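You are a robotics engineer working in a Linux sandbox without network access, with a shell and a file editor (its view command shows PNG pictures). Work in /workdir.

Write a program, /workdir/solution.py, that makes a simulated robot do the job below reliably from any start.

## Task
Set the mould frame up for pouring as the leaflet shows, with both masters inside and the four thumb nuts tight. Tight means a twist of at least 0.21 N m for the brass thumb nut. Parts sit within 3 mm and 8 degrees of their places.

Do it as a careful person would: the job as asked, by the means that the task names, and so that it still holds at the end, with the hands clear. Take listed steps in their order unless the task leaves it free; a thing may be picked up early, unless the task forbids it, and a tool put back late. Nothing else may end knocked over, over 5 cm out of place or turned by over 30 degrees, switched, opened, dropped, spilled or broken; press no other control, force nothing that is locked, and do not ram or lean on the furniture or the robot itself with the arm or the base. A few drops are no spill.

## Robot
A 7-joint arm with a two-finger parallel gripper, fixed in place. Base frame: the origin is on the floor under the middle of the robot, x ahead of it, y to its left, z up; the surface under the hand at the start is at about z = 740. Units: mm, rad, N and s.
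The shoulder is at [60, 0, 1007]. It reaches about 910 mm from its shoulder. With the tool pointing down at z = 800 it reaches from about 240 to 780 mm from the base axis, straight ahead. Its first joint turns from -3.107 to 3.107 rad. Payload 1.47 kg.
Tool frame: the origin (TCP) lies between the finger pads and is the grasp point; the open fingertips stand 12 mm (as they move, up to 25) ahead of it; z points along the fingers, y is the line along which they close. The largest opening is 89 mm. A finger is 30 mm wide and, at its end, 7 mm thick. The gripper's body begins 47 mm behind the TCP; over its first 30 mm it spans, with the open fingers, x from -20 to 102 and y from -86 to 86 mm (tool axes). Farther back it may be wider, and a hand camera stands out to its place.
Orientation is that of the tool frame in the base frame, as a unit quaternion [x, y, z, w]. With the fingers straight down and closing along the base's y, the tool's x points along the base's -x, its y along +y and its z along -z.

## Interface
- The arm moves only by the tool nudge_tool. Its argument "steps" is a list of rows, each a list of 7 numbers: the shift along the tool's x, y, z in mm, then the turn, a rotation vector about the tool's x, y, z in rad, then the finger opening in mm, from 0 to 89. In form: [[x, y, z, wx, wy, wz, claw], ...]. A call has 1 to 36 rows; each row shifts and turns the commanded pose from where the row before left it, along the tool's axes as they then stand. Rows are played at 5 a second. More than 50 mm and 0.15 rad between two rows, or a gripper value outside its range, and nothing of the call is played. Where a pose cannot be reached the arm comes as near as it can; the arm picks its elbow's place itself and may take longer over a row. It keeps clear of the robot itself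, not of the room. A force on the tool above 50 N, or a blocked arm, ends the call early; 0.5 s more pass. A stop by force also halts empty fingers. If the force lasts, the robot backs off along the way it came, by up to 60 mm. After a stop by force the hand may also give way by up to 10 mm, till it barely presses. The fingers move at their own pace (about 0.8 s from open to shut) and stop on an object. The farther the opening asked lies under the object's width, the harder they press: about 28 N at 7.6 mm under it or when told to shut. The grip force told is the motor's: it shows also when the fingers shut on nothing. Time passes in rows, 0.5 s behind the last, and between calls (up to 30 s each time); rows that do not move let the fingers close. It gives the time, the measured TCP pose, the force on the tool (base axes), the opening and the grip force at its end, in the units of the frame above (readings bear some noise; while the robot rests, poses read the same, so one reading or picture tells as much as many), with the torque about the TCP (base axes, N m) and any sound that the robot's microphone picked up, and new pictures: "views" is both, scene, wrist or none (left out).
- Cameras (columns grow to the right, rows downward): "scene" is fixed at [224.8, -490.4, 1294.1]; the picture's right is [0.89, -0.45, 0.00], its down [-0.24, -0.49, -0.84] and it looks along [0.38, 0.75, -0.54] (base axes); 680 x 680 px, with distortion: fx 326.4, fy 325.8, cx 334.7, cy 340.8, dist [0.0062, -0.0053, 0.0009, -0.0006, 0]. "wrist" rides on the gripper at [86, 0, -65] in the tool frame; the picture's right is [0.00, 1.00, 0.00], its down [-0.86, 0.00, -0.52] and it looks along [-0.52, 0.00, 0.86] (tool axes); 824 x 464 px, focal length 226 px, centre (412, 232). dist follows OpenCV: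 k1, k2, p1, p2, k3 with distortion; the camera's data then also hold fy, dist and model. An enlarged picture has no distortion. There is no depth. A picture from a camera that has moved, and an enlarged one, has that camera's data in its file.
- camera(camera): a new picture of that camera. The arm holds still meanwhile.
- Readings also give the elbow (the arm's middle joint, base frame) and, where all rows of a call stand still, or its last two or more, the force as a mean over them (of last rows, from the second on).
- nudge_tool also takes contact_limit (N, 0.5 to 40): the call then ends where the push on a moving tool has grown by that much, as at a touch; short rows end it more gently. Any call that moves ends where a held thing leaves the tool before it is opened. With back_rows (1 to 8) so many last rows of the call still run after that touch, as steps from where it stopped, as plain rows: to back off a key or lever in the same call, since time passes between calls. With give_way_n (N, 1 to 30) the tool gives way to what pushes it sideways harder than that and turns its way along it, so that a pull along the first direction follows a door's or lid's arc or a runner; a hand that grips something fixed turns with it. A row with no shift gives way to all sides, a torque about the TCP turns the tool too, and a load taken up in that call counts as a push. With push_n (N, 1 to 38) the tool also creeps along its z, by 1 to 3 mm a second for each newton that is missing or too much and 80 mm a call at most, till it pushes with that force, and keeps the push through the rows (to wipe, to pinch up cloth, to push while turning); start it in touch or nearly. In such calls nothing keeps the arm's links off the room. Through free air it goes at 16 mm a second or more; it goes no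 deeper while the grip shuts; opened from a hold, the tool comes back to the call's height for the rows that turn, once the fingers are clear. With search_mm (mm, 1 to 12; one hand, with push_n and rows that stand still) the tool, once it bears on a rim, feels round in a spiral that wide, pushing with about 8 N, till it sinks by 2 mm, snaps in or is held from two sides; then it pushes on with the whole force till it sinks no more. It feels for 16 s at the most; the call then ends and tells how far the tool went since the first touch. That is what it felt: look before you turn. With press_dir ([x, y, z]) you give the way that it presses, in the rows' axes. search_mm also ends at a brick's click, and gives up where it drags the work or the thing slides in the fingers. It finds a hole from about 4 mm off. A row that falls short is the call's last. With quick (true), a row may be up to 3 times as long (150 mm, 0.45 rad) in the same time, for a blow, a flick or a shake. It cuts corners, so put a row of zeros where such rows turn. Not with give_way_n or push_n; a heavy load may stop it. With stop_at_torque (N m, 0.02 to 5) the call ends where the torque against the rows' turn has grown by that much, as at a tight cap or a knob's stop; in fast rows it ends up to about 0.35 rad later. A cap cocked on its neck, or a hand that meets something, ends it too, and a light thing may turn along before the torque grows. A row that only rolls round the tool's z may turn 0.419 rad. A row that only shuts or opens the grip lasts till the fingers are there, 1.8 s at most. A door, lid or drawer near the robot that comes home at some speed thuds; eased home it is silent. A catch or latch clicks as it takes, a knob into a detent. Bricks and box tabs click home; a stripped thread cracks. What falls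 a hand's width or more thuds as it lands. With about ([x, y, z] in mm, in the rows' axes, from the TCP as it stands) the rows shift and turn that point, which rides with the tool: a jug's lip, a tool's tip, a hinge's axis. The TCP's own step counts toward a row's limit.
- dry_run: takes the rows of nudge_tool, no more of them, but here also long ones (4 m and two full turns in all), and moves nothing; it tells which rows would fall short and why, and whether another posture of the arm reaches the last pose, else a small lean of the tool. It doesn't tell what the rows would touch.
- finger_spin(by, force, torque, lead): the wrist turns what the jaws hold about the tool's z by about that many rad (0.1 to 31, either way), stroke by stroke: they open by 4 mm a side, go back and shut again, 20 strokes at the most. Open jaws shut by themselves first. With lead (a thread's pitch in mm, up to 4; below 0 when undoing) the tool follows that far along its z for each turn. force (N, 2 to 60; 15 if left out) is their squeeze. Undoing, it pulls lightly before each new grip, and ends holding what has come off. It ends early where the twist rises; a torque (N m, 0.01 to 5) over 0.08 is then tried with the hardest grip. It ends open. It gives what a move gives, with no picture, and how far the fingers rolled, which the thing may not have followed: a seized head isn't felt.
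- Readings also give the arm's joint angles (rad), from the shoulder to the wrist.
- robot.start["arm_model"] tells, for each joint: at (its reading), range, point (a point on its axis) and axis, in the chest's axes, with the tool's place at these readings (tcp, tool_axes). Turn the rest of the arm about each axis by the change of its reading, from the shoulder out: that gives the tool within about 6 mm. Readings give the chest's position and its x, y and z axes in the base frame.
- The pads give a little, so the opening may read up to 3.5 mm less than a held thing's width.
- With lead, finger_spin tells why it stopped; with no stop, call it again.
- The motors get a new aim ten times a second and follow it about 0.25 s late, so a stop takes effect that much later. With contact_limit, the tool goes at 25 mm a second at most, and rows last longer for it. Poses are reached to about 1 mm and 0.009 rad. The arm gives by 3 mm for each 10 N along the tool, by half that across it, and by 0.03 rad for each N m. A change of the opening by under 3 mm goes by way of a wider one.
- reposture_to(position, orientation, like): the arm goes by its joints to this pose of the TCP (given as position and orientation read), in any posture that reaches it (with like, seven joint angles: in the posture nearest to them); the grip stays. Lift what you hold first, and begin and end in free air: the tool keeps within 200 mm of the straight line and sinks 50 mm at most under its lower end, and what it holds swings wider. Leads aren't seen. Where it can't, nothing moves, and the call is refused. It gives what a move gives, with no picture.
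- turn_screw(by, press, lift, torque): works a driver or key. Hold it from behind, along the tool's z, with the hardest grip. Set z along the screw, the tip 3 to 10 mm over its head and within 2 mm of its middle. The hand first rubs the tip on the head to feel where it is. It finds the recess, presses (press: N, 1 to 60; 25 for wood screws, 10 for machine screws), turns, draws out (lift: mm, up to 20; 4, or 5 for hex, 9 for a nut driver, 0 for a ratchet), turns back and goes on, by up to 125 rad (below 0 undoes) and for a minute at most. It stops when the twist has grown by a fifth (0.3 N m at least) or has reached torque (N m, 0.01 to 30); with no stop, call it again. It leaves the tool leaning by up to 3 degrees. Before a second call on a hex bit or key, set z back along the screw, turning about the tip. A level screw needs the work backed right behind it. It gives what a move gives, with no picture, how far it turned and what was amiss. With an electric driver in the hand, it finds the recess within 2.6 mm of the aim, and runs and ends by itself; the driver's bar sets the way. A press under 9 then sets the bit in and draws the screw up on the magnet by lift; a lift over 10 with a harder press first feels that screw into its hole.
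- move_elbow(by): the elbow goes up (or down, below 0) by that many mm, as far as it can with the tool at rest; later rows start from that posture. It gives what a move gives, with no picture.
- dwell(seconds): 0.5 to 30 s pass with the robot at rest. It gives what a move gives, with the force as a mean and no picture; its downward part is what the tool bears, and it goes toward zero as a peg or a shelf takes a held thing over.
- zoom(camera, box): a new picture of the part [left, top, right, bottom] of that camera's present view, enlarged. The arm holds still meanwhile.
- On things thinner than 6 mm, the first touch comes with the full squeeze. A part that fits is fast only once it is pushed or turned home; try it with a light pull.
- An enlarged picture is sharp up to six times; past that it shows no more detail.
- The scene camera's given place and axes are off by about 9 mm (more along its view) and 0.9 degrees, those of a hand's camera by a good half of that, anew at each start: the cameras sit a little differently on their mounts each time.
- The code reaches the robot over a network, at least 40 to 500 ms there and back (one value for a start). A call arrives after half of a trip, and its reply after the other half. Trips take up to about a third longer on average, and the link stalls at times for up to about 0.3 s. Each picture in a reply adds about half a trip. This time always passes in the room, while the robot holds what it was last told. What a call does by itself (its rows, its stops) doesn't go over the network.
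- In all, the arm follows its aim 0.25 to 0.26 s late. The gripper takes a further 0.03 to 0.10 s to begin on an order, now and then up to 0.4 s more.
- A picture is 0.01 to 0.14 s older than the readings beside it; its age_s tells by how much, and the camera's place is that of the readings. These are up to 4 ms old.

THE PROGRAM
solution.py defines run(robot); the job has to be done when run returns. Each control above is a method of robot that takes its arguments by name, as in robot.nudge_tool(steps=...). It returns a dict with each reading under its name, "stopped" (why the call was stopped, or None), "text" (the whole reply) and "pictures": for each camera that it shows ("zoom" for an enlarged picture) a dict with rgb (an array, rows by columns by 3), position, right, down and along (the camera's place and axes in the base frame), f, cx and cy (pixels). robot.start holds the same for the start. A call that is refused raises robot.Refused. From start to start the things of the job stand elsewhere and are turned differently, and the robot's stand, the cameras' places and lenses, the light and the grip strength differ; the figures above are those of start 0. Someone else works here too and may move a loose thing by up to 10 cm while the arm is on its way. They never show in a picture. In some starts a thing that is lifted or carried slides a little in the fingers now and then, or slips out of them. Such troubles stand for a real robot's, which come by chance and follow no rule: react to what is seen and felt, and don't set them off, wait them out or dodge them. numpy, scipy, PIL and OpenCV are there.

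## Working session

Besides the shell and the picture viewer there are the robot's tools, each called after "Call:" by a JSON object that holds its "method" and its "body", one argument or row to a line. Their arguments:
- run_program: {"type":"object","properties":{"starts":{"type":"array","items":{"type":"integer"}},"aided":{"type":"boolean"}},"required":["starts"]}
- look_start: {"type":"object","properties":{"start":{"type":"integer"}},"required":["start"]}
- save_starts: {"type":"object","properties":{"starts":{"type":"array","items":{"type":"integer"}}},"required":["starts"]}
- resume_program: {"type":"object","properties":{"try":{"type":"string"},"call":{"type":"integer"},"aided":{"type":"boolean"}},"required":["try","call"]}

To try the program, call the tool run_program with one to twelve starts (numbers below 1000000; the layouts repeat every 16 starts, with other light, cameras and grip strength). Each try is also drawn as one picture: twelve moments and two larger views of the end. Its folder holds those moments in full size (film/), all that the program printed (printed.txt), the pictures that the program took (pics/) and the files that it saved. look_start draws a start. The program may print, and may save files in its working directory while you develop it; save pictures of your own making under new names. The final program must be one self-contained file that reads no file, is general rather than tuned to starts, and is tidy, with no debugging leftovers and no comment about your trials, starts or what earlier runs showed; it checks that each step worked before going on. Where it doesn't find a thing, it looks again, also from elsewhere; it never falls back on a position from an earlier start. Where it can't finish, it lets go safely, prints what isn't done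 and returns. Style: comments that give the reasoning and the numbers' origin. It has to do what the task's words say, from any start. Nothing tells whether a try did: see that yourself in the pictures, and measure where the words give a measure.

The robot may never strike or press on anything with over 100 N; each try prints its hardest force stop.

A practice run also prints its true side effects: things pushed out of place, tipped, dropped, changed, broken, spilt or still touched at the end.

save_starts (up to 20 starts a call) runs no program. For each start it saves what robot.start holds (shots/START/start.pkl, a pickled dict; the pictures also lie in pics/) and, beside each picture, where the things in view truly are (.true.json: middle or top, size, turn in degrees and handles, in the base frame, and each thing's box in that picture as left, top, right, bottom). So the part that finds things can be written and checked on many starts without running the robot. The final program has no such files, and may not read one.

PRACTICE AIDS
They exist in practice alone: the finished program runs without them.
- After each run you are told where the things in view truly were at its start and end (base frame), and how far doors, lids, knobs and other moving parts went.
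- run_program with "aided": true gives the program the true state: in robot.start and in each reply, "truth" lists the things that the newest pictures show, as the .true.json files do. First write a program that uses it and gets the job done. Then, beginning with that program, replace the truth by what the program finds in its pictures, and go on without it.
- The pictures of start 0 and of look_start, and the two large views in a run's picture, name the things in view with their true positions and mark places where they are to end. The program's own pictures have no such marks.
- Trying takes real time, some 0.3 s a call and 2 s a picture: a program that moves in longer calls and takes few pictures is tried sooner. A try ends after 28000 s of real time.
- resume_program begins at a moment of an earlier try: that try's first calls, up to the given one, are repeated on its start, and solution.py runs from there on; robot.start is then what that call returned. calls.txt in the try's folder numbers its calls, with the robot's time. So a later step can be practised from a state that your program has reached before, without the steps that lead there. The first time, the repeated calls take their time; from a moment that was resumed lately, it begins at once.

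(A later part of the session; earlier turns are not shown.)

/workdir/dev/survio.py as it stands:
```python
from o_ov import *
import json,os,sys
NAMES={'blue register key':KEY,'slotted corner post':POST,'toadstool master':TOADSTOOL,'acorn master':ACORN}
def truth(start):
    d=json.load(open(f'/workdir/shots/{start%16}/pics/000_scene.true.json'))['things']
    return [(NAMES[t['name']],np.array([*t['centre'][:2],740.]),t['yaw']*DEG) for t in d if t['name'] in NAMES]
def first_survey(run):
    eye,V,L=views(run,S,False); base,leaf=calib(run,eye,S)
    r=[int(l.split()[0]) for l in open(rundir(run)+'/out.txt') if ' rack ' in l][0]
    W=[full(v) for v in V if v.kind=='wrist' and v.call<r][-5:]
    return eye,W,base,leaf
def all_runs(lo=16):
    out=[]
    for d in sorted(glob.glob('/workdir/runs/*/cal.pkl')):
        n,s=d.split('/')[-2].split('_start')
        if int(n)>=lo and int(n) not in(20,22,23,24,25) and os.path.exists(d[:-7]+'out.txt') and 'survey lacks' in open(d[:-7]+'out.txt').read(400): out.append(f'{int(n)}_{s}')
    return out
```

```bash
cd /workdir; cat dev/src/h_bench.py
```

```text
# ---------------------------------------------------------------------------------------------------------------------
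# Getting to know the bench
# ---------------------------------------------------------------------------------------------------------------------

LOOSE_KINDS = (KEY, TOADSTOOL, POST, FUNNEL, NUT, BLOCK, ACORN)  # those with the most telling colours first
SMALL_PARTS = [kind for kind in LOOSE_KINDS if kind is not BLOCK]
STANDS = (RACK, CRADLE)


class Bench:
    """What stands where on the table, kept up to date by looking; and moving about above it."""

    def __init__(self, arm):
        self.arm, self.eye = arm, Eye(arm)
        self.base = self.leaflet = None
        self.loose = []  # parts not yet fitted, and their stands
        self.fitted = []  # parts in the mould
        self.stood = []  # where on the table things have been found standing
        self.load = None  # the part in the fingers, its pose being in the tool frame
        self.last = None  # the pose in which the part that was handled last was last known

    def things(self, but=None):
        return [thing for thing in (self.base, self.leaflet, *self.loose, *self.fitted) if thing is not but]

    def obstacles(self, but=None):
        return Obstacles(self.things(but), self.leaflet.pose)

    def hiders(self, view, near, but=None):
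        """The solids, with their poses, that might stand between the camera and this point."""
        things = self.things(but)
        if self.load and self.load is not but:
            things.append(Thing(self.load.kind, view.hand @ self.load.pose))
        return [(thing.kind.solid, thing.pose) for thing in things
                if norm((thing.middle - near)[:2]) < thing.kind.radius + 130]

    def go(self, way, **options):
        if self.arm.play(way, **options):
            raise Trouble("the arm was stopped on its way: " + self.arm.reply["stopped"])

    def rise(self):
        """Goes up to where the hand and what it holds are above everything."""
        stops = [self.arm.tool, *self.obstacles().way_out(Hand(self.arm.width, self.load), self.arm.tool)]
        legs = [(a, b) for a, b in zip(stops, stops[1:]) if norm(b.p - a.p) > 3]
        self.go([drawn_in(pose) for a, b in legs for pose in way_between(a, b, 25)])

    def travel(self, goal, opening=None):
        """Rises, and goes on to this pose, which has to be as high."""
        arm = self.arm
        self.rise()
        if arm.wound_up() or (arm.angles[5] < 0) != bent_back(goal):
            self.relax_arm(bent_back(goal))
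        arm.lift_elbow()
        arm.claw = opening or arm.claw
        self.go(self.obstacles().route(Hand(max(arm.width, arm.claw), self.load), arm.tool, goal))
        if bent_back(goal):  # the forearm is about to come down among things
            arm.lift_elbow()

    def come_over(self, tool, opening):
        """Travels to where the empty hand can go straight down to this pose."""
        *lower, top = self.obstacles().way_out(Hand(opening), tool)
        self.travel(top, opening)
        for stop in reversed(lower):
            self.go(way_between(self.arm.tool, stop, 5), contact_limit=4)

    def parked(self, back):
        """A pose above the height of the leaflet's top edge, so far out that the upper arm stands upright."""
        tool = self.arm.tool
        return rolled_and_swung(SHOULDER + level(bearing(tool.p)) * 470 + Z * 40, 0 if back else roll_and_swing(tool)[0],
                                -Y * 68 * DEG * back)

    def park(self):
        arm, goal = self.arm, self.parked(self.arm.angles[5] < 0)
        self.go(self.obstacles().route(Hand(arm.width, self.load), arm.tool, goal) if self.leaflet
                else way_between(arm.tool, goal))

    def relax_arm(self, back=False):
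        """Takes up a plain posture, with the wrist bent forward or back.

        Rows can't take the wrist from one to the other without swinging it round. And each time the upper arm passes
        the vertical, joints 1 and 3 may wind toward their stops; where it stands upright, they can be wound back.
        """
        arm = self.arm
        DBG('   relax', back, arm.angles)
        with contextlib.suppress(Trouble):  # an arm that is wound up may not get all the way
            self.park()
        with contextlib.suppress(Trouble):  # if it is refused, the arm can still try as it is
            for bent in dict.fromkeys((arm.angles[5] < 0, back)):
                goal, (shoulder, elbow, wrist) = self.parked(bent), (-0.35, 2.86, -0.55) if bent else (0, 1.84, 1.33)
                arm.reposture(goal, np.array([bearing(goal.p), shoulder, 0, elbow, 0, wrist, -roll_and_swing(goal)[0]]))
        DBG('   relaxed', arm.angles.round(1), arm.reply['stopped'])
        if self.load:
            self.check_hold()

    def find_base(self):
        """Looks out over the table from close to the robot till the base is seen; returns that view."""
        arm = self.arm
        arm.unwind(-2.5, 2.5)  # near its stops, the roll's sign can't be told from the tool's pose
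        side, ahead = np.sign(roll_and_swing(arm.tool)[0]), bearing(arm.tool.p)
        for out, swing in ((320, 0), (400, 0), (340, 0.5), (340, -0.5), (340, 1.0), (340, -1.0)):
            way = level(ahead + swing)
            arm.move(Pose(SHOULDER + way * out + Z * 70, tool_axes(ahead + swing + side * 2.8)))
            view = self.eye.look()
            fit = spot_base(view, np.r_[(SHOULDER + way * (out + 100))[:2], TABLE], 400, 12)
            if fit.quality > 0.55 and fit.seen > 0.6:
                self.base = Thing(BASE, upright(np.r_[fit.pose.p[:2], TABLE]))
                return view
        raise Trouble("the mould frame is nowhere to be seen")

    def study_base(self, first_view):
        """Calibrates the camera on the base from all sides, and finds the leaflet behind it.

        The hand stays right over the base meanwhile, where the job itself needs free room.
        """
        arm, eye = self.arm, self.eye
        side, fits, wides = np.sign(roll_and_swing(arm.tool)[0]), [], [first_view]
        self.relax_arm()  # it starts with its elbow out to one side
        for roll, tilt, distance, aside in ((2.7, 0, 300, 0), (2.7, 0, 200, 60), (1.57, -0.3, 210, 0), (1.0, 0.3, 190, -50),
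                                            (0, 0.45, 220, 0), (-1.57, 0.5, 200, 0), (-1.2, 0, 200, -50),
                                            (-2.7, 0, 200, -60), (-2.7, -0.15, 290, 0)):
            floor = self.base.pose.p + Z * FLOOR_TOP
            goal = eye.aimed(floor, bearing(floor) + side * roll, tilt, distance, 0.08)
            if arm.wound_up():
                self.relax_arm()
            with contextlib.suppress(Trouble):  # a view from a little short of the goal serves as well
                arm.move(Hand(arm.width).raised(goal.shifted(goal.R[:, 1] * aside * side), CRUISE + 10))
            arm.lift_elbow()
            if abs(roll) > 2:
                wides.append(eye.look())
            fit = spot_base(eye.look(floor + box(77, 77, 0)), self.base.pose.p, 25, 3 if fits else 12)
            if fit.quality < 0.65 or fits and norm((fit.pose.p - floor)[:2]) > 12:
                fit = spot_base(eye.look(), self.base.pose.p, 130, 12)
                if fit.quality > 0.55 and norm((fit.pose.p - floor)[:2]) > 12:  # someone has moved it
                    self.base.pose, fits = upright(np.r_[fit.pose.p[:2], TABLE]), []
                continue
            fits.append(fit)
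            self.base.pose, scatter = calibrate(eye, fits)
        leaflet = spot_leaflet(wides) if len(fits) > 5 and scatter < 2 else None
        if leaflet:
            self.leaflet = Thing(LEAFLET, leaflet)
            eye.gains = eye.gains * 200 / paper_colour(wides, leaflet)
        return bool(leaflet)

    def look_from(self, depth, side, yaw, opening=None):
        """A wide view from high over this spot of the table (in the leaflet's frame), as far as the arm reaches."""
        out = self.leaflet.pose((depth, side, 0)) - SHOULDER
        p = np.r_[SHOULDER[:2] + unit(out[:2]) * np.clip(norm(out[:2]), 280, 630), TABLE + 225]
        roll = np.clip(wrap(self.leaflet.pose.yaw + yaw - bearing(p)), -2.7, 2.7)
        goal, hand, obstacles = Pose(p, tool_axes(bearing(p) + roll)), Hand(WIDE_OPEN, self.load), self.obstacles()
        for _ in range(8):
            if obstacles.gaps(hand, goal).min() < 20:
                goal = goal.shifted(-20 * self.leaflet.pose.R[:, 0])
        self.travel(goal, opening)
        return self.eye.look()

    def look_down_on(self, point, height, half, aside=(0, 0, 0)):
        """An enlarged view of a square round the point, from this high and this far aside, or as near as may be."""
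        hand, roll, out = Hand(self.arm.width, self.load), roll_and_swing(self.arm.tool)[0], bearing(point)
        choices = []
        for yaw, back in itertools.product(np.arange(-2.5, 2.6, 0.25), (0, 40, 80, 120, 180)):
            shift = aside - level(out) * back
            # A tilt of 0.25 puts what is right under the camera midway between the fingers and the picture's edge.
            R = tool_axes(out + yaw, 0.25 - np.arctan2(shift @ level(out + yaw), height))
            choices.append((hand.raised(Pose(point + shift + Z * height - R @ self.eye.mount.p, R)),
                            0.05 * abs(yaw - roll) + back / 50))
        goal, _ = self.obstacles().best_of(choices, hand, 8)
        if goal is None:
            raise Trouble("the camera can't be brought over a spot")
        self.travel(goal)
        return self.eye.look(point + box(half, half, 0))

    def holds(self):
        """Whether the part that was taken is still between the fingers; the pads give by up to 3.5 mm."""
        return bool(self.load) and self.arm.width > self.load.width - 3.5

    def check_hold(self):
        if not self.holds():
            raise Trouble(f"the {self.load.kind.name} has left the fingers")

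    def refit(self, thing, spread, view=None, but=None):
        view = view or self.eye.look(thing.surroundings)
        return Fit(thing.kind, [view], thing.pose, spread, hiders=self.hiders(view, thing.middle, but or thing))

    def check_base(self, view=None):
        """Follows the mould, which stands loose, by its floor or, once that is on, its top plate; returns the view."""
        mark = next((thing for thing in self.fitted if thing.kind is PLATE), self.base)
        kind, spread = (FLOOR, (2, 2, 0, 0, 0, 0.02)) if mark is self.base else (PLATE, (2, 2, 2, 0.015, 0.015, 0.02))
        view = view or self.eye.look(Thing(kind, mark.pose).surroundings)
        fit = Fit(kind, [view], mark.pose, spread, hiders=self.hiders(view, mark.middle, mark))
        DBG('   base', (fit.pose.p - mark.pose.p).round(2), round(wrap(fit.pose.yaw - mark.pose.yaw) * 1e3), round(fit.quality, 2), round(fit.seen, 2))
        lost = fit.seen > 0.08 and fit.quality < 0.45
        if lost:
            wide = self.look_from(-140, self.leaflet.pose.inv()(mark.middle)[1], np.copysign(2.7, roll_and_swing(self.arm.tool)[0]))
            fit = spot_base(wide, mark.pose.p, 130) if mark is self.base else spot_plate([wide], mark.pose.p)
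            DBG('   base lost', (fit.pose.p - mark.pose.p).round(2), round(fit.quality, 2), round(fit.seen, 2))
        if fit.seen > 0.2 and fit.quality > 0.35:
            twist, shift = wrap(fit.pose.yaw - mark.pose.yaw, np.pi), (fit.pose.p - mark.pose.p) * (1, 1, 0)
            pivot = mark.pose.p
            for thing in (self.base, *self.fitted):
                thing.pose = thing.pose.turned(Z * twist, pivot).shifted(shift)
        if lost:
            raise Trouble("the mould frame is not where it was")
        return view

    def inland(self, points):
        """How far points are within the ground on which things have stood; the table's edge may be 20 mm beyond it."""
        back = self.leaflet.pose.inv()
        stood, (depth, side, _) = back(self.stood), back(points).T
        return np.min([depth - stood[:, 0].min(), side - stood[:, 1].min() + 20, stood[:, 1].max() - side + 20], axis=0)

    def free_spots(self, radius):
        """Spots within easy reach, with room round them and far from the table's edge, each with a cost."""
        spots = self.leaflet.pose([(depth, side, 0) for depth in range(-310, -20, 20) for side in range(-440, 441, 20)])
        spots = spots[self.inland(spots) > 5]
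        room = cKDTree(np.concatenate(self.obstacles().points)[:, :2]).query(spots[:, :2])[0] - radius
        reach = norm((spots - SHOULDER)[:, :2])
        costs = 60 / np.clip(room, 1, 70) + abs(reach - 480) / 400 + np.maximum(100 - self.inland(spots), 0) / 50
        return [(spots[i], costs[i]) for i in np.argsort(costs)[:90] if room[i] > 12 and reach[i] < 660]

    def rests_on_stands(self, part, R):
        """The free places made for a part that is to have these axes but for a turn: pose, stand and cost of each."""
        kind, rests = part.kind, []
        places = {RACK: [(0, slot, RACK_FLOOR) for slot in RACK_SLOTS if kind in WALLS],
                  CRADLE: [Z * CRADLE.height] * (kind is PLATE)}
        for stand in self.loose:
            for place, yaw in itertools.product(places.get(stand.kind, ()), (-np.pi / 2, np.pi / 2)):
                pose = kind.resting(stand.pose(place), turn(Z * (stand.pose.yaw + yaw - heading(R[:, 1]))) @ R)
                if gap_under(pose(kind.skin), [thing for thing in self.things(part) if thing is not stand]) > 3:
                    rests.append((pose, stand, -9))
        return rests

    def grip_for(self, part):
        obstacles, hand = self.obstacles(part), Hand(min(part.kind.height + 6, WIDE_OPEN))

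        def dead_end(hold):
            """A cost if a wall that is held like this, by its edges, can't be stood on its end in the rack."""
            if part.kind not in WALLS or abs(hold.R[1, 2]) < 0.7:
                return 0
            rests = self.rests_on_stands(part, toppled(tool_axes(0) @ hold.R, part.kind.stances[1]))
            return 5 * (not obstacles.best_of([(pose @ hold.inv(), 0) for pose, _, _ in rests], hand, 2)[0])

        return obstacles.grip_for(part, dead_end)

    def rest_for_load(self, clear_of=None):
        """The pose in which to set down what is held, in the best stance that its grip allows, and its stand if any."""
        load, kind, obstacles = self.load, self.load.kind, self.obstacles()
        hand, spots = Hand(load.width + 6), self.free_spots(kind.radius)

        def dead_end(tool):
            """A cost if the part would lie where it lay, or where no slanting hand gets at it to raise it further."""
            pose = tool @ load.pose
            tops = [top for top in kind.stances[rank - 1] @ pose.R.T if abs(top[2]) < 0.5]
            lanes = [(hand.raised(Pose(pose(kind.solid.middle) + 20 * top, tool_axes(heading(-top), 60 * DEG)),
                                  TABLE + 3), 0) for top in tops[::len(tops) // 12 + 1]]
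            return 5 * (rank > 0 and (norm(pose.p - self.last.p) < 50 or not obstacles.best_of(lanes, hand, 2.5)[0]))

        for rank, stance in enumerate(kind.stances):
            R = toppled(tool_axes(0) @ load.pose.R, stance)
            rests = [(kind.resting(spot, turn(Z * (bearing(spot) + yaw)) @ R), None, cost)
                     for (spot, cost), yaw in itertools.product(spots, np.arange(16) * np.pi / 8)
                     if not (kind in WALLS and rank == 1)]  # on its end, a wall topples unless it is in the rack
            choices = {}
            for pose, stand, cost in rests + self.rests_on_stands(load, R) * (rank < 2):
                tool = hand.raised(pose @ load.pose.inv(), TABLE + 1)
                if (tool(load.pose.p)[2] < pose.p[2] + LAST_DROPS[rank] + 4
                        and not (clear_of and norm((pose.p - clear_of.middle)[:2]) < kind.radius + 90)):
                    choices[tool] = pose, stand, cost
            tool, _ = obstacles.best_of([(tool, rest[2]) for tool, rest in choices.items()], hand, 0.5, dead_end)
            if tool:
                return choices[tool][:2]
        raise Trouble(f"there is no room to set the {kind.name} down")

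    def lacking(self):
        """The kinds of which fewer are known than the job has."""
        known = [thing.kind for thing in self.loose + self.fitted]
        return [kind for kind in (PLATE, *WALLS, *LOOSE_KINDS) if known.count(kind) < kind.count]

    def survey(self):
        """Finds all that is not in the mould yet; what is missed is looked for again from other sides."""
        untouched = not self.stood
        self.arm.grip(max(self.arm.claw, self.arm.width) + 4)
        self.rise()
        views = []
        for stations in ([(-100, 330, -2.7), (-140, 170, -2.9), (-140, 0, -2.7), (-140, -170, 2.9), (-100, -340, 2.7)],
                         [(30, -400, -1.6), (-230, -300, 0), (-220, 0, 0), (-230, 300, 0), (30, 380, 1.6)]):
            if roll_and_swing(self.arm.tool)[0] * stations[0][1] < 0:
                stations.reverse()
            views += [self.look_from(*station, WIDE_OPEN) for station in stations]
            self.take_stock(views, untouched)
            DBG('survey lacks', [k.name for k in self.lacking()], len(self.loose))
            if self.lacking() in ([], [BLOCK]):
                return
        for kind in self.lacking():
            if kind is not BLOCK:
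                self.find_fallen(kind, views)

    def take_stock(self, views, untouched):
        """Finds the things that stand on the table. Once the work has begun, one in a new place may have fallen over."""
        self.loose = [thing for thing in self.loose if thing.kind in STANDS or self.still_there(thing, views)]
        for kind in (PLATE, RACK, *LOOSE_KINDS):
            for spot in likely_spots(kind, kind.marks, views, self.leaflet)[:14] if self.wants(kind) else []:
                near = nearest_views(views, spot + Z * kind.height / 2, self.leaflet.pose)
                taken = any(thing.covers(spot) for thing in self.things()
                            if kind in LOOSE_KINDS or thing.kind not in STANDS)
                # A single view can't tell a post from the robot's own black stand, beyond the table's edge.
                if self.wants(kind) and len(near) > (kind is POST) and not taken:
                    with contextlib.suppress(Trouble):  # a false lead may lie where the camera can't go
                        found = self.find_rack(spot) if kind is RACK else self.find_standing(kind, spot, near, untouched)
                        renewed = [thing.kind for thing in found if thing.kind in STANDS]
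                        self.loose = [thing for thing in self.loose if thing.kind not in renewed] + found
                        self.stood += [thing.pose.p for thing in found if untouched]

    def wants(self, kind):
        if kind is RACK:  # it is found by its walls
            return any(wall in self.lacking() for wall in WALLS) and not any(t.kind in WALLS for t in self.loose)
        return kind in self.lacking()

    def still_there(self, thing, views):
        """Whether the thing shows its colour where it was last seen, to the nearest views."""
        shares = [thing.kind.likeness(view.colours(view.project(thing.pose(thing.kind.core)[None]))).mean()
                  for view in nearest_views(views, thing.middle, self.leaflet.pose, 3)]
        if shares and np.mean(shares) < 0.4: DBG('     there', thing.kind.name, np.round(shares, 2))
        return not shares or np.mean(shares) > 0.3

    def find_standing(self, kind, spot, near, untouched):
        hiders = self.hiders(near[0], spot)
        fit = spot_plate(near, spot, hiders) if kind is PLATE else fit_standing(kind, near, spot, 2.5, hiders)
        if fit.quality < kind.good:
            return []
        if not untouched and kind is not BLOCK:
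            return self.examine(kind, fit.pose.p)
        on_cradle = kind is PLATE and fit.pose.p[2] > TABLE + 8
        return [Thing(kind, fit.pose)] + [Thing(CRADLE, fit.pose.shifted(-Z * CRADLE.height))] * int(on_cradle)

    def find_rack(self, near):
        """The rack and its walls, from a look that is repeated till it is from right above them."""
        for _ in range(3):
            found = spot_rack(self.look_down_on(near + Z * 40, 220, 95), near)
            if not found or norm(found[0].pose.p - near) < 20:
                break
            near = found[0].pose.p
        return found

    def find_fallen(self, kind, views):
        """Looks for a dropped part wherever there is more of its colour than is accounted for, and where it was last."""
        known = [thing for thing in self.things() if thing.kind.likeness is kind.likeness]
        last_place = (self.last or self.base.pose).p
        spots = [likely_spots(kind, [ground + kind.girth / 2], views, self.leaflet, known, 40)[:4] + Z * ground
                 for ground in (0, FLOOR_TOP, PLATE_TOP - 25, PLATE_TOP)]
        leads = sorted(np.concatenate(spots), key=lambda spot: -self.promise(kind, spot, views, last_place))[:6]
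        leads.insert(2, last_place)
        for i, spot in enumerate(leads):
            if kind in self.lacking() and all(norm((spot - other)[:2]) > 30 for other in leads[:i]):
                with contextlib.suppress(Trouble):  # a false lead may lie where the camera can't go
                    self.loose += self.examine(kind, spot)

    def promise(self, kind, spot, views, last_place):
        """How well the nearest views agree on the part's colour just over this spot; a part seldom rolls far."""
        point = spot + Z * kind.girth / 2
        likes = [kind.mark_likeness(view.colours(view.project(point[None, None]), 1.5)).item()
                 for view in nearest_views(views, point, self.leaflet.pose, 5)]
        DBG('     lead', spot.round(), np.round(likes, 1), round(norm((spot - last_place)[:2])))
        return sum(likes) / (len(likes) + 1) - norm((spot - last_place)[:2]) / 800

    def examine(self, kind, near):
        """Looks from four sides at a place where a part may lie any way up; returns a list of the part, or of none."""
        spot, half = np.r_[near[:2], TABLE], norm(kind.solid.size) / 2 + 40
        things = [thing for thing in self.things() if norm((thing.middle - spot)[:2]) < thing.kind.radius + half + 70]
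        ground = max([thing.top - 45 for thing in things if thing.kind is not LEAFLET and thing.covers(spot)] + [TABLE])
        point, board = np.r_[spot[:2], ground + 20], self.leaflet.pose
        # Beside the leaflet, all the views have to be from the side where its board is not in the way.
        depth, side, _ = board.inv()(spot)
        away = board.yaw + np.sign(side) * np.pi / 2
        asides = ([30 * level(away)] + [110 * level(away + way) for way in (1, 0, -1)] if depth > 0 and abs(side) < 300
                  else [0 * X] + [100 * level(bearing(spot) + way) for way in (1.2, np.pi, -1.2)])
        views = [self.look_down_on(point, 130 + half / 2, half, aside) for aside in asides]
        EXAMINED(self, kind, views, spot, half, things)
        fit = fit_fallen(kind, views, spot, half, things, self.last)
        return [Thing(kind, fit.pose, stray=True)] if fit else []
```

```bash
cd /workdir; cat dev/src/i_work.py; cat dev/t_drop.py
```

```text
# ---------------------------------------------------------------------------------------------------------------------
# Picking up and fitting
# ---------------------------------------------------------------------------------------------------------------------

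PITCH = 1.0  # the rods are M6
THREAD = 6.0  # how high over the plate a nut rests on the start of the thread
TIGHT = 0.3  # N m; the task asks for 0.21, and the wrist's reading has 0.02 of noise


class Seat:
    """A part's place in the mould frame. depth is how far the part sinks from its first possible touch till home."""

    def __init__(self, kind, spot, height, depth, yaw=0.0):
        self.kind, self.pose, self.depth = kind, upright((*spot, height), yaw), depth
        self.part = None  # what has been put there
        self.tool = None  # the tool's pose, in the mould frame, that brings it home
        self.felt_home = False
        self.rolled = 0.0  # how far a nut has been spun
        self.done = False


def leaflet_steps():
    """The seats in the order of the leaflet's steps 2 to 9; the nuts go crosswise, to draw the plate down evenly."""
    return [*[Seat(KEY, hole, SEAT, 8) for hole in KEY_HOLES],
            Seat(ACORN, (24, 0), SEAT, 8), Seat(TOADSTOOL, (-22, 0), SEAT, 8),
            *[Seat(POST, rod, SEAT, ROD_TOP - SEAT) for rod in RODS],
            *[Seat(SHORT_WALL, (x, 0), SEAT, 60, np.pi / 2) for x in (-65, 65)],
            *[Seat(LONG_WALL, (0, y), SEAT, 60) for y in (-50, 50)],
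            Seat(PLATE, (0, 0), PLATE_SEAT, ROD_TOP - PLATE_SEAT),
            *[Seat(NUT, RODS[i], PLATE_TOP, ROD_TOP - PLATE_TOP) for i in (0, 3, 1, 2)],
            Seat(FUNNEL, (0, 0), PLATE_TOP - 19, 19)]


def squared(hold, kind):
    """A part's pose in the tool frame once the flat pads have centred it and pressed it square."""
    by_its_ends = abs(hold.R[1, 2]) > 0.7
    axis = unit(hold.R[:, 2] * (Y if by_its_ends else 1 - Y))
    pose = hold.turned(np.cross(hold.R[:, 2], axis), hold(kind.solid.middle if by_its_ends else Z * kind.waist))
    if kind.period and not by_its_ends:
        pose = pose @ Pose(R=turn(Z * wrap(heading(pose.R[1]), np.pi / 2)))
    return pose.shifted(-Y * pose(kind.solid.middle))


class Fitter:
    """Does the job, seat by seat."""

    def __init__(self, robot):
        self.arm = Arm(robot)
        self.bench = Bench(self.arm)
        self.seats = leaflet_steps()

    def approach(self, part):
        """Brings the open hand just above the part for a last look; returns the grip on it as it is seen there."""
        arm, bench, kind = self.arm, self.bench, part.kind
        for examined in range(5):
            grip = bench.grip_for(part)
            if grip:
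                part.pose = bench.last = grip.pose
                bench.come_over(grip.tool, grip.opening)
                height = min(Hand(grip.opening).raised(grip.tool, part.top + 8).p[2], arm.tool.p[2])
                arm.move(withdrawn(grip.tool, height - grip.tool.p[2]), 25)
                fit = bench.refit(part, (2, 2, 0, 0, 0, 0.04 * bool(kind.period or part.pose.lean > 0.5)))
                DBG(kind.name, part.middle.round(), 'seen', (fit.pose.p - part.pose.p).round(1), round(fit.quality, 2), round(fit.seen, 2), 'w', grip.width, grip.opening, 'tilt', round(180 - (grip.pose.inv() @ grip.tool).lean / DEG), round(180 - grip.tool.lean / DEG), 'gap', bench.obstacles(part).gaps(Hand(grip.opening), grip.tool)[1:].min().round(1))
                bench.loose.remove(part)  # from here on it is either in the hand or has to be looked for anew
                if fit.quality > kind.good + 0.15:
                    return grip._replace(pose=fit.pose, tool=fit.pose @ grip.pose.inv() @ grip.tool)
                if examined:  # four views have only just agreed on it
                    return grip
            else:
                self.make_room(part)
                bench.loose.remove(part)
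            found = bench.examine(kind, part.middle)
            if not found:
                raise Trouble(f"the {kind.name} is not where it was")
            part.pose = found[0].pose
            bench.loose.append(part)
        raise Trouble(f"the hand can't get at the {kind.name}")

    def make_room(self, part):
        """Draws a part that the fingers can't get round into the open; failing that, sets its neighbour aside."""
        arm, bench = self.arm, self.bench
        edge = min(bench.inland(part.middle), 0) - 5
        way = bench.obstacles(part).drag_for(part, lambda spot: bench.inland(spot) > edge)
        if way:
            bench.come_over(way[0], SHUT)
            if not arm.move(way[0].shifted(6 * Z), 5, contact_limit=4):
                arm.move(way[0].shifted(-2 * Z), 1.2, contact_limit=2)
                DBG('   DRAGS', part.kind.name, (way[-1].p - way[0].p).round(), round(wrap(way[-1].yaw - way[0].yaw) / DEG), (arm.tool.p - way[0].p).round(1), round(180 - way[0].lean / DEG), bool(arm.reply['stopped']))
                arm.press([tool.shifted(arm.tool.p - way[0].p) for tool in way[:1] * 2 + way], 3)
                part.pose = bench.last = way[-1] @ way[0].inv() @ part.pose
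            return
        gaps = {other: other.distances(part.skin).min() for other in bench.loose
                if other.kind in SMALL_PARTS and other is not part}
        neighbour = next((other for other in sorted(gaps, key=gaps.get) if gaps[other] < 45 and bench.grip_for(other)),
                         None)
        if not neighbour:
            raise Trouble(f"the hand can't get at the {part.kind.name}")
        DBG('   MAKES ROOM', neighbour.kind.name)
        self.pick(neighbour)
        self.set_down(clear_of=part)

    def pick(self, part):
        """Takes the part and lifts it a little."""
        arm, bench, kind = self.arm, self.bench, part.kind
        grip = self.approach(part)
        if arm.move(grip.tool, 5, contact_limit=4) and norm(arm.tool.p - grip.tool.p) > 2.5:
            raise Trouble(f"the hand touched something on its way down to the {kind.name}")
        arm.settle(grip.tool, 0.6, 0.7, 0.01, 2)
        arm.grip(grip.width - 9)
        DBG('   width', arm.width, arm.force.round(1), (arm.tool.p - grip.tool.p).round(1), arm.reply['grasp_force'], arm.angles.round(1))
        if abs(arm.width - grip.width) > 3:
            arm.grip(grip.opening)
            raise Trouble(f"the fingers did not close on the {kind.name}")
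        part.pose, part.width = squared(arm.tool.inv() @ grip.pose, kind), grip.width
        bench.load = part
        arm.move(arm.tool.shifted(20 * Z), 7)
        bench.check_hold()

    def check_load(self):
        """Looks how the part sits in the fingers: as it was taken, or slid down."""
        load, arm = self.bench.load, self.arm
        held = Thing(load.kind, arm.tool @ load.pose)
        view = self.bench.eye.look(np.r_[held.surroundings, held.surroundings - 8 * Z])
        self.bench.check_hold()
        guess, axes = view.hand @ load.pose, turn(Z * (heading(view.hand.R[:, 1]) - np.pi / 2))
        pivot, roll = view.hand(Z * 17), 0.003 * bool(load.kind.period)
        firm = Fit(load.kind, [view], guess, (0.5, 0.3, 0.2, 0.003, 0.005, roll), axes, pivot)
        slid = Fit(load.kind, [view], guess.shifted(-3 * Z), (0.7, 0.3, 4, 0.003, 0.02, roll), axes, pivot)
        # One picture tells the height only to about 1.4 mm, so a slide has to fit clearly better.
        fit = slid if slid.quality > firm.quality + 0.06 and abs(slid.pose.p[2] - guess.p[2]) > 1.4 else firm
        DBG('   hold', *[(axes.T @ (f.pose.p - guess.p)).round(2) for f in (firm, slid)], (turn_vector(slid.pose.R @ guess.R.T) @ axes * 1e3).round()[1], round(firm.quality, 2), round(slid.quality, 2), 'SLID' * (fit is slid))
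        load.pose = view.hand.inv() @ fit.pose

    def let_go(self):
        """Opens the fingers just enough to clear the part, as there is little room in the mould."""
        part, self.bench.load = self.bench.load, None
        part.pose = self.bench.last = self.arm.tool @ part.pose
        self.arm.grip(part.width + 6)
        return part

    def set_down(self, clear_of=None):
        """Sets the part in the fingers down on a free spot, as nearly upright as its grip allows; returns it."""
        arm, bench, load = self.arm, self.bench, self.bench.load
        pose, stand = bench.rest_for_load(clear_of)
        bench.travel(Hand(arm.width, load).raised(pose @ load.pose.inv()))
        if stand and stand.kind is RACK:
            fit = bench.refit(stand, (1.5, 1.5, 0, 0, 0, 0.015))
            DBG('   rack', (fit.pose.p - stand.pose.p).round(1), round(wrap(fit.pose.yaw - stand.pose.yaw), 3), round(fit.quality, 2), round(fit.seen, 2))
            if fit.quality > RACK.good:
                pose, stand.pose = fit.pose @ stand.pose.inv() @ pose, fit.pose
            self.check_load()
            goal, depth = pose @ load.pose.inv(), RACK.height - RACK_FLOOR
            self.touch_down(goal, depth)
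            self.find_hole(goal, depth)
            self.push_home(goal)
        else:
            self.check_load()
            goal = Hand(arm.width).raised(pose @ load.pose.inv(), TABLE)
            self.touch_down(goal, 0)
        DBG('   set down', round(pose.lean / DEG), arm.tool(load.middle).round(1), (arm.tool.p - goal.p).round(1), round(180 - goal.lean / DEG), bool(arm.reply['stopped']), arm.angles.round(1))
        bench.check_hold()
        pose = pose.shifted(self.short_of(goal) * (1, 1, 0))
        self.let_go()
        bench.loose.append(Thing(load.kind, pose, stray=True))
        return bench.loose[-1]

    def fetch(self, kind):
        """Gets a part of this kind into a straight grip; only the funnel has room to go in from a slanting one."""
        bench = self.bench
        if bench.load and bench.load.kind is not kind:
            self.set_down()
        if not bench.load:
            parts = [thing for thing in bench.loose if thing.kind is kind]
            if not parts:
                raise Trouble(f"no {kind.name} is to be seen")
            # One that has dropped may be in the way; of the rest, the near ones make room for the far.
            self.pick(min(parts, key=lambda part: (not part.stray, norm(part.middle - SHOULDER))))
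        for _ in range(6):
            if np.pi - bench.load.pose.lean < (1.1 if kind is FUNNEL else 0.1):
                return
            self.pick(self.set_down())
        raise Trouble(f"the {kind.name} can't be stood upright")

    def place(self, seat):
        """Brings the part in the fingers into its seat; a nut is left on the start of its thread."""
        arm, bench, load, kind = self.arm, self.bench, self.bench.load, seat.kind
        tools = [bench.base.pose @ seat.pose @ upright(Z * 3, yaw) @ load.pose.inv() for yaw in kind.turns()]
        if kind is NUT:  # the strokes that spin it need the wrist far from its stops
            tools = [tool for tool in tools if 0.5 < roll_and_swing(tool)[0] < 1.4]
        tool, _ = bench.obstacles().best_of([(tool, 0) for tool in tools], Hand(kind.width + 6))
        if tool is None:
            raise Trouble(f"the hand has no room to fit the {kind.name}")
        spot = bench.base.pose.inv() @ tool.shifted(-Z * 3) @ load.pose
        bench.travel(Hand(arm.width, load).raised(tool))
        view = bench.check_base()
        self.check_load()
        goal = bench.base.pose @ spot @ load.pose.inv()
        if kind is NUT:  # the mould is followed by its plate by now, which has 1 mm of play on the rods
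            fit = Fit(ROD_TIP, [view], bench.base.pose @ spot, (0.8, 0.8, 0, 0, 0, 0))
            DBG('   rod', (fit.pose.p - bench.base.pose(spot.p)).round(2), round(fit.quality, 2), round(fit.seen, 2))
            goal = goal.shifted((fit.pose.p - bench.base.pose(spot.p)) * (fit.quality > 0.6))
        self.touch_down(goal, seat.depth)
        if kind is NUT:
            self.start_nut(goal)
            seat.felt_home, seat.rolled, bench.load = False, 0.0, None
        else:  # one that slipped out just now may well have dropped into place
            self.find_hole(goal, seat.depth)
            seat.felt_home = self.push_home(goal)
            self.let_go()
        seat.part, seat.tool, load.pose = load, bench.base.pose.inv() @ goal, bench.base.pose @ spot
        bench.fitted.append(load)

    def foot(self, goal):
        """The point, in the tool frame, on which the part in the fingers stands when the tool is at this goal."""
        load, up = self.bench.load, goal.R[2]
        return load.middle + up * ((load.skin - load.middle) @ up).min()

    def short_of(self, goal):
        """Where the foot of the part in the fingers is, from where the goal puts it."""
        return self.arm.tool(self.foot(goal)) - goal(self.foot(goal))

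    def sidestep(self, goal, k):
        """Slides the part, under a light push, to the k-th point of a spiral that covers the ground evenly.

        The base is loose and slides at 3 to 5 N, so the robot's own search, which pushes with 8 N, would drag it.
        """
        tool = self.arm.tool
        shift = (level(2.4 * k) * 0.33 * np.sqrt(k) - self.short_of(goal)) * (1, 1, 0)
        self.arm.press([tool.shifted(shift * s) for s in (0.35, 0.7, 1)], 2.5)

    def ease(self):
        """Pushes lightly and gives way sideways, so that a chamfer can lead the part in."""
        self.arm.press([self.arm.tool] * 8, 4, give_way_n=1)

    def touch_down(self, goal, rim):
        """Lowers the part till it lands on the rim of its place, rim mm over the goal, or has just passed that."""
        arm = self.arm
        arm.move(goal.shifted(Z * (rim + 15)), 20)
        if self.bench.holds() and not arm.move(goal.shifted(Z * (rim + 3)), 3, contact_limit=4):
            arm.settle(goal.shifted(Z * (rim + 3)), 0.5, 1, 0.007, 3, point=self.foot(goal))
            arm.move(arm.tool.shifted(-7 * Z), 1.2, contact_limit=3)
        DBG('   first', self.short_of(goal).round(1))

    def find_hole(self, goal, rim):
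        """Feels round on the rim till the part sinks in; 30 steps reach 1.8 mm out, twice what the aim is ever off."""
        for k in range(30):
            if self.short_of(goal)[2] < rim - 1.7 or not self.bench.holds():
                DBG('   touch', k, self.short_of(goal).round(1))
                return
            self.sidestep(goal, k)
        DBG('   touch', self.short_of(goal).round(1))
        raise Trouble(f"the {self.bench.load.kind.name} finds no way into its place")

    def push_home(self, goal):
        """Pushes the part down, working it loose where it catches; tells if it got all the way.

        One that has slid in the fingers is home sooner, so a no still has to be checked.
        """
        arm = self.arm
        for k in range(9):
            if not self.bench.holds():
                break
            if k > 1 and k % 2:
                self.sidestep(goal, k - 3)
            elif k > 1:
                self.ease()
            height = self.short_of(goal)[2]
            arm.move(arm.tool.shifted(-Z * (height - 0.2)), 4 if height > 12 else 1.5, contact_limit=8)
            DBG('   down', self.short_of(goal).round(1), arm.force.round(), bool(arm.reply['stopped']))
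            if self.short_of(goal)[2] < 1 + 0.1 * k:
                return self.bench.holds()
        return False

    def start_nut(self, goal):
        """Works the nut over the rod's chamfered tip; from there it slides down to the start of the thread."""
        for k in range(0, 40, 3):
            self.bench.check_hold()
            self.ease()
            DBG('   eased', self.short_of(goal).round(1), self.arm.force.round(1))
            if self.short_of(goal)[2] < THREAD + 3.5:  # on the chamfer it stands 4.4 mm and more above the thread
                self.ease()
                DBG('   eased', self.short_of(goal).round(1), self.arm.force.round(1), round((np.pi - self.arm.tool.lean) * 1e3))
                self.bench.check_hold()
                if self.short_of(goal)[2] < THREAD - 2.5:  # it has gone down beside the rod
                    break
                return
            self.sidestep(goal, k)
        raise Trouble("the thumb nut has not gone on its rod")

    def tighten(self, seat):
        """Spins the nut down its thread till the twist is reached. That takes three calls; more mean that it slips."""
        arm, bench = self.arm, self.bench
        if norm(arm.tool.p - bench.base.pose(seat.tool.p)) > 15:
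            bench.travel(Hand(NUT.width + 12).raised(bench.base.pose @ seat.tool), NUT.width + 12)
            bench.check_base()
            arm.move((bench.base.pose @ seat.tool).shifted(Z * self.thread_left(seat)), 4, contact_limit=4)
        for torque in (TIGHT,) * 4 + (TIGHT - 0.05,) * 2:
            why = arm.call("finger_spin", by=31, lead=PITCH, torque=torque)
            arm.claw = arm.width
            seat.rolled += arm.reply["fingers rolled"]
            DBG('   spun', round(seat.rolled, 1), arm.reply['strokes'], (arm.tool.p - bench.base.pose(seat.tool.p)).round(1), np.round(arm.reply['joint angles'], 1), why)
            if why and "torque asked" in why:
                seat.felt_home = self.thread_left(seat) < 1
                return
            height = bench.base.pose(seat.tool.p)[2] + self.thread_left(seat)
            arm.move(Pose(np.r_[arm.tool.p[:2], height], tool_axes(arm.tool.yaw)))
            arm.unwind(-1, -0.7)
            arm.lift_elbow()
        raise Trouble("the thumb nut does not come tight")

    @staticmethod
    def thread_left(seat):
        return max(0, THREAD - PITCH * seat.rolled / (2 * np.pi))

    def feel_top(self, part):
        """Presses lightly on a fitted part with the fingertips; tells how much higher it stands than it should."""
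        arm, kind, hand = self.arm, part.kind, Hand(part.kind.straddle)
        top = part.pose(Z * (kind.height + tip_reach(kind.straddle)))
        tool, _ = self.bench.obstacles(part).best_of(
            [(Pose(top, tool_axes(part.pose.yaw + kind.across + yaw)), 0) for yaw in kind.turns()], hand)
        if tool is None:
            raise Trouble(f"the hand has no room to feel the {kind.name}")
        self.bench.travel(hand.raised(tool, CRUISE + 20), kind.straddle)
        if not arm.move(tool.shifted(Z * 6), 4, contact_limit=4):
            arm.move(tool.shifted(-Z * 5), 1.2, contact_limit=4)
        DBG('   felt top', (arm.tool.p - top).round(1), arm.force.round(1), bool(arm.reply['stopped']))
        return arm.tool.p[2] - top[2]

    def check_seated(self, seat):
        """Looks, and in doubt feels, whether the part is all the way down; if not, it is taken out again."""
        bench, part, kind = self.bench, seat.part, seat.kind
        view = bench.check_base(bench.look_down_on(bench.base.pose(Z * 50), 190, 85))
        cant = 0.02 * (kind is PLATE)
        fit = bench.refit(part, (0.6, 0.6, 3 if seat.felt_home else 6, cant, cant, 0.02 * bool(kind.period)), view)
        seen, high = fit.quality > kind.good, (fit.pose(kind.solid.corners) - part.pose(kind.solid.corners))[:, 2].max()
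        DBG('   sits', (fit.pose.p - part.pose.p).round(2), round(high, 1), round(fit.quality, 2), round(fit.seen, 2))
        # The picture tells the height of the plate's corners to 0.5 mm, but that of a small part only to 2 mm.
        if kind is PLATE:
            home = seen and high < 1.3
        elif seen and seat.felt_home and high < 3.5:
            home = True
        else:
            high = self.feel_top(part) if seen or seat.felt_home else -np.inf
            home = abs(high) < 2
        if home:
            return
        if kind is not NUT:  # a nut that is tight too high up can't be pulled off
            seat.part = None
            bench.fitted.remove(part)
            if seen and high > 0:
                part.pose = upright(fit.pose.p, fit.pose.yaw) if kind is PLATE else part.pose.shifted(Z * high)
                part.stray = True
                bench.loose.append(part)
                self.pick(part)
        raise Trouble(f"the {kind.name} does not sit in its place")

    def recover(self, afresh):
        """After a trouble: a part that is still held gets another try, unless afresh; else all is looked for anew."""
        if afresh and self.bench.holds():
            self.set_down()
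        if not self.bench.holds():
            if self.bench.load:
                self.let_go()
            self.bench.survey()
            DUMP(self)

    def fill(self, seat, attempts=7):
        for attempt in range(attempts):
            try:
                if attempt or not self.bench.loose:
                    self.recover(afresh=attempt % 3 == 0)
                if not seat.part:
                    self.fetch(seat.kind)
                    self.place(seat)
                if seat.kind is NUT and not seat.felt_home:
                    self.tighten(seat)
                self.check_seated(seat)
                seat.done = True
                DUMP(self)
                return
            except Trouble:
                DBG('TROUBLE', _sys.exc_info()[1], '|', (self.arm.reply['stopped'] or '')[:40], self.arm.width)
                if attempt == attempts - 1:
                    raise

    def work(self):
        if not any(self.bench.study_base(self.bench.find_base()) for _ in range(3)):
            raise Trouble("the camera could not be calibrated on the mould frame")
        for seat in self.seats:
            self.fill(seat)

    def stand_clear(self):
        """Puts down what is still held, and lifts the hand well away from the mould."""
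        bench = self.bench
        if bench.holds():
            self.set_down()
        if bench.leaflet:
            bench.load = None
            bench.rise()
            bench.park()


def run(robot):
    fitter = Fitter(robot)
    for phase in (fitter.work, fitter.stand_clear):
        try:
            phase()
        except Trouble as trouble:
            print(f"Stopped: {trouble}.")
    left = [seat.kind.name for seat in fitter.seats if not seat.done]
    print("Not fitted: " + ", ".join(left) + "." if left else "The mould frame is set up for pouring.")

# ---- test harness: lets parts fall on purpose, to practise the recovery ----
_ODDS = {'blue key': .3, 'acorn master': .5, 'toadstool master': .5, 'corner post': .3, 'short wall': .5, 'long wall': .5, 'top plate': .6, 'thumb nut': .7, 'funnel': .7}
_D = dict(rng=None, calls=None, arm=None)
_pick0, _play0, _fill0 = Fitter.pick, Arm.play, Fitter.fill
def _pick1(s, part):
    if _D['rng'] is None: _D['rng'] = np.random.default_rng(int(abs(s.bench.eye.mount.p.sum()) * 1000))
    _D['calls'] = None
    fresh = not part.stray
    _pick0(s, part)
    if fresh and _D['rng'].random() < _ODDS[part.kind.name]:
        _D['calls'], _D['w'] = _D['rng'].choice(3, p=[.3, .35, .35]), s
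def _play1(s, way, **o):
    if _D['calls'] is not None and len(way) >= 2 and _D['w'].bench.load and 'push_n' not in o:
        _D['calls'] -= 1
        if _D['calls'] < 0:
            _D['calls'] = None
            k = int(_D['rng'].integers(0, len(way))); load = _D['w'].bench.load
            way = (way + [way[-1]] * 3)[:k + 3]; rows = []
            for i, (a, b) in enumerate(zip([s.tool] + way, way)):
                st = a.inv() @ b
                rows.append([round(float(v), 5) for v in (*st.p, *turn_vector(st.R), load.width + 4 if i >= k else s.claw)])
            s.call('nudge_tool', steps=rows[:36]); s.grip(s.claw)
            DBG('DROPPED', load.kind.name, 'from', way[k](load.middle).round(), 'in mould frame', _D['w'].bench.base.pose.inv()(way[k](load.middle)).round())
            s.reply = dict(s.reply, stopped='harness: the held thing left the tool')
            return s.reply['stopped']
    return _play0(s, way, **o)
def _fill1(s, seat):
    if seat.kind is NUT and sum(t.kind is NUT and t.done for t in s.seats) >= 2: return
    try: _fill0(s, seat, 3)
    except Trouble as t:
        DBG('GAVE UP', seat.kind.name, t); _D['lost'] = _D.get('lost', 0) + 1
        if _D['lost'] > 1 or seat.kind in (POST, PLATE): raise
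        if s.bench.holds(): s.arm.grip(60); s.bench.load = None
        if seat.kind in s.bench.lacking():
            seat.kind.count -= 1
Fitter.pick, Arm.play, Fitter.fill = _pick1, _play1, _fill1
```

```bash
cd /workdir/dev; cat o_exam.py; cat ed.py; cat tr.sh; cat rec.py; cat o_plan.py; ls ../runs | tail -8
```

```text
"""o_exam.py run_start[:call,...] ... : replays examine() fits, draws the overlays; -v verbose"""
import sys,glob,time,os; from fitio import *
def exams(a):
    run,_,idx=a.partition(':'); R=Run(run)
    for c in ([int(i) for i in idx.split(',')] if idx else sorted(int(f.split('exam')[-1][:-4]) for f in glob.glob(rundir(run)+'/exam*.pkl'))):
        e=pickle.load(open(rundir(run)+f'/exam{c}.pkl','rb'))
        yield run,c,getattr(S,e['kind']),[R.view(k) for k in e['calls']],e['spot'],e['half'],[Thing(getattr(S,n),Pose(p,Q)) for n,p,Q in e['things']],e.get('last') and Pose(*e['last'])
def draw(v,fit,k,spot,half,n):
    al=np.clip(v.project(spot+box(half*.8,half*.8,(0,30))) if fit is None else v.project(fit.pose(fit.kind.solid.corners)),0,v.size)
    c=(al.min(0)+al.max(0))/2;s=n/(1 if fit is None else 1.9)/np.ptp(al,axis=0).max()
    im=cv2.warpAffine(np.clip(v.rgb*v.eye.gains,0,255).astype(np.uint8)[:,:,::-1].copy(),np.array([[s,0,n/2-s*c[0]],[0,s,n/2-s*c[1]]]),(n,n),flags=cv2.INTER_AREA)
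    if fit:
        t=fit.traces[k]
        for q,w,e in list(zip(v.project(fit.pose(t.points)),t.weight,t.misses(fit.pose)))[::2]: cv2.circle(im,tuple(np.round((q-c)*s+n/2).astype(int)),1,(0,255,0) if w>0.3 and abs(e)<2 else (0,255,255) if w>0.3 else (0,0,255),-1)
    return im
if __name__=='__main__':
    if '-v' not in sys.argv: S.DBG=lambda *a:None
    ims=[]
    for a in [a for a in sys.argv[1:] if a[0]!='-']:
        for run,c,kind,V,spot,half,things,last in exams(a):
            t=time.time(); fit=None if '-raw' in sys.argv else S.fit_fallen(kind,V,spot,half,things,last)
            print(run,c,kind.name,fit and (fit.pose(kind.solid.middle).round(1),round(fit.pose.lean/DEG),round(fit.quality,2),round(fit.seen,2)),round(time.time()-t),'s')
            for k,v in enumerate(V):
                im=draw(v,fit,k,spot,half,int(os.environ.get('N',300))); cv2.putText(im,f'{run}:{c} '+(f'q{fit.quality:.2f}' if fit else ''),(3,14),0,0.5,(0,255,255),1); ims.append(im)
    mont(ims,os.environ.get('O','/tmp/m.png'),8 if len(ims)>24 else 4)
def sub(p,*pairs):
    p='/workdir/dev/'+p; s=open(p).read()
    for a,b in pairs:
        assert s.count(a)==1,(p,a,s.count(a))
        s=s.replace(a,b)
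    open(p,'w').write(s)
def between(p,a,b,new):
    p='/workdir/dev/'+p; s=open(p).read(); assert s.count(a)==1,(p,a,s.count(a))
    i=s.index(a); j=s.index(b,i+1) if b else len(s)
    open(p,'w').write(s[:i]+new+s[j:])
#!/bin/bash
# tr.sh run [start] [before] [maxlines]
for d in $(printf "/workdir/runs/%03d_start" $1)${2:-*}; do
echo "== ${d##*start}"; grep -E '^ *[0-9]+ ' $d/out.txt | grep -v -E '^ *[0-9]* (state|rack)' | grep --no-group-separator -B${3:-0} -E 'DROPPED|GAVE UP|TROUBLE|SLID|felt top|examined|lost|relaxed|lacks \[.[a-z]' | head -${4:-25} | cut -c1-150; done

# ---- development recorder (not part of the final program) ----
import pickle as _pk, traceback as _tb, sys as _sys
class _Rec:
    def __init__(s, robot):
        s._r = robot; s.start = robot.start; s.Refused = robot.Refused
        s._f = open('log.pkl', 'wb'); s._n = 0
        if 'scene' not in (s.start.get('pictures') or {}):
            s.start = dict(robot.dwell(seconds=0.5)); s.start['pictures'] = robot.camera(camera='wrist')['pictures']; s._n = 2
        s._put('start', {}, s.start)
    def _put(s, name, kw, r):
        q = dict(r)
        q['pictures'] = {k: {**{a: b for a, b in v.items() if a != 'rgb'}, 'jpg': cv2.imencode('.jpg', v['rgb'][:, :, ::-1], [cv2.IMWRITE_JPEG_QUALITY, 96, cv2.IMWRITE_JPEG_SAMPLING_FACTOR, cv2.IMWRITE_JPEG_SAMPLING_FACTOR_444])[1]} for k, v in (r.get('pictures') or {}).items()}
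        _pk.dump((name, kw, q), s._f); s._f.flush()
    def __getattr__(s, name):
        def call(**kw):
            r = getattr(s._r, name)(**kw); s._n += 1; s._put(name, kw, r); return r
        return call
_R = []
def DBG(*a, **k): print(f'{_R[0]._n:4d}' if _R else '', *a, **k)
def DUMP(w):
    b = w.bench; e = b.eye; done = [i for i, s in enumerate(w.seats) if s.done]
    _pk.dump((e.mount.p,e.mount.R,b.base.pose.p,b.base.pose.yaw,b.leaflet.pose.p,b.leaflet.pose.yaw,e.gains,[(t.kind.name,t.pose.p,t.pose.R) for t in b.loose],[(t.kind.name,t.pose.p,t.pose.R) for t in b.fitted],e.offset,done),open(f'state{_R[0]._n}.pkl' if done else 'cal.pkl','wb'))
    DBG('state', len(done), 't', w.arm.reply['t'])
def EXAMINED(b, kind, views, spot, half, things):
    names = {id(v): n for n, v in globals().items() if isinstance(v, Kind)}
    _pk.dump(dict(kind=names[id(kind)], calls=[v.call for v in views], spot=spot, half=half, last=b.last and (b.last.p, b.last.R), things=[(names[id(t.kind)], t.pose.p, t.pose.R) for t in things]), open(f'exam{_R[0]._n}.pkl', 'wb'))
_look = Eye.look
def _look2(s, *a, **k):
    v = _look(s, *a, **k); v.call = _R[0]._n; return v
Eye.look = _look2
_fit = Fit.__init__; _ff = []
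def _fit2(s, kind, views, guess, spread, axes=np.eye(3), pivot=None, hiders=(), shifts=None):
    import sys
    _fit(s, kind, views, guess, spread, axes, pivot, hiders, shifts)
    names = {id(v): n for n, v in globals().items() if isinstance(v, Kind)}; names.update({id(v.solid): n for n, v in globals().items() if isinstance(v, Kind)})
    if not _ff: _ff.append(open('fits.pkl', 'wb'))
    _pk.dump(dict(by=sys._getframe(1).f_code.co_name, kind=names.get(id(kind)), calls=[getattr(v, 'call', 0) for v in views], guess=(guess.p, guess.R), spread=spread, axes=axes, pivot=pivot,
                  hiders=[(names.get(id(h)), p.p, p.R) for h, p in hiders], shifts=shifts, pose=(s.pose.p, s.pose.R), quality=s.quality, seen=s.seen), _ff[0]); _ff[0].flush()
Fit.__init__ = _fit2
_run = run
def run(robot):
    import sys
    np.set_printoptions(suppress=True, linewidth=200)
    out = sys.stdout; sys.stdout = open('out.txt', 'w', buffering=1)
    try: _R.append(_Rec(robot)); _run(_R[0])
    except Exception: _tb.print_exc(file=sys.stdout); print(_tb.format_exc()[-150:], file=out)
    finally: sys.stdout = out; print(*[l for l in open('out.txt') if l.startswith(('Stopped', 'The mould'))], sum('TROUBLE' in l for l in open('out.txt')), 'troubles')
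from survio import *
from o_map import bench_of
import time
for run in sys.argv[1:]:
    b=bench_of(rundir(run).split('/')[-1]+'/cal.pkl'); out=[]; t0=time.time()
    for seat in leaflet_steps():
        c=[t for t in b.loose if t.kind is seat.kind]
        if not c: out.append('none '+seat.kind.name); continue
        part=min(c,key=lambda t:norm(t.middle-SHOULDER))
        ob=b.obstacles(part)
        g=b.grip_for(part)
        if g:
            tool,op=g.tool,g.opening; gap=ob.gaps(Hand(op),tool)[1:].min()
            if tool.lean<3.1 or gap<4: out.append(f"{part.kind.name[-4:]} t{180-tool.lean/DEG:.0f} h{wrap(tool.yaw-b.leaflet.pose.yaw)/DEG:.0f} gap{gap:.1f} w{norm(wrist_point(tool)-SHOULDER):.0f} op{op:.0f} n{len(ob.way_out(Hand(op),tool))} B{bent_back(tool):d};")
        else: out.append('NO GRIP '+part.kind.name)
        b.loose.remove(part)
        kind=seat.kind; hold=straight_grips(kind)[0][0].inv()
        tools = [b.base.pose @ seat.pose @ upright(Z * 3, yaw) @ hold.inv() for yaw in kind.turns()]
        if kind is NUT: tools = [tool for tool in tools if 0.5 < roll_and_swing(tool)[0] < 1.4]
        if b.obstacles().best_of([(tool, 0) for tool in tools], Hand(kind.width + 6))[0] is None: out.append('NO PLACE '+kind.name)
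        b.fitted.append(Thing(kind,b.base.pose@seat.pose))
    print(run,*out,round(time.time()-t0),flush=True)
030_start9
031_start9
032_start1
032_start12
032_start14
032_start2
032_start4
032_start9
```

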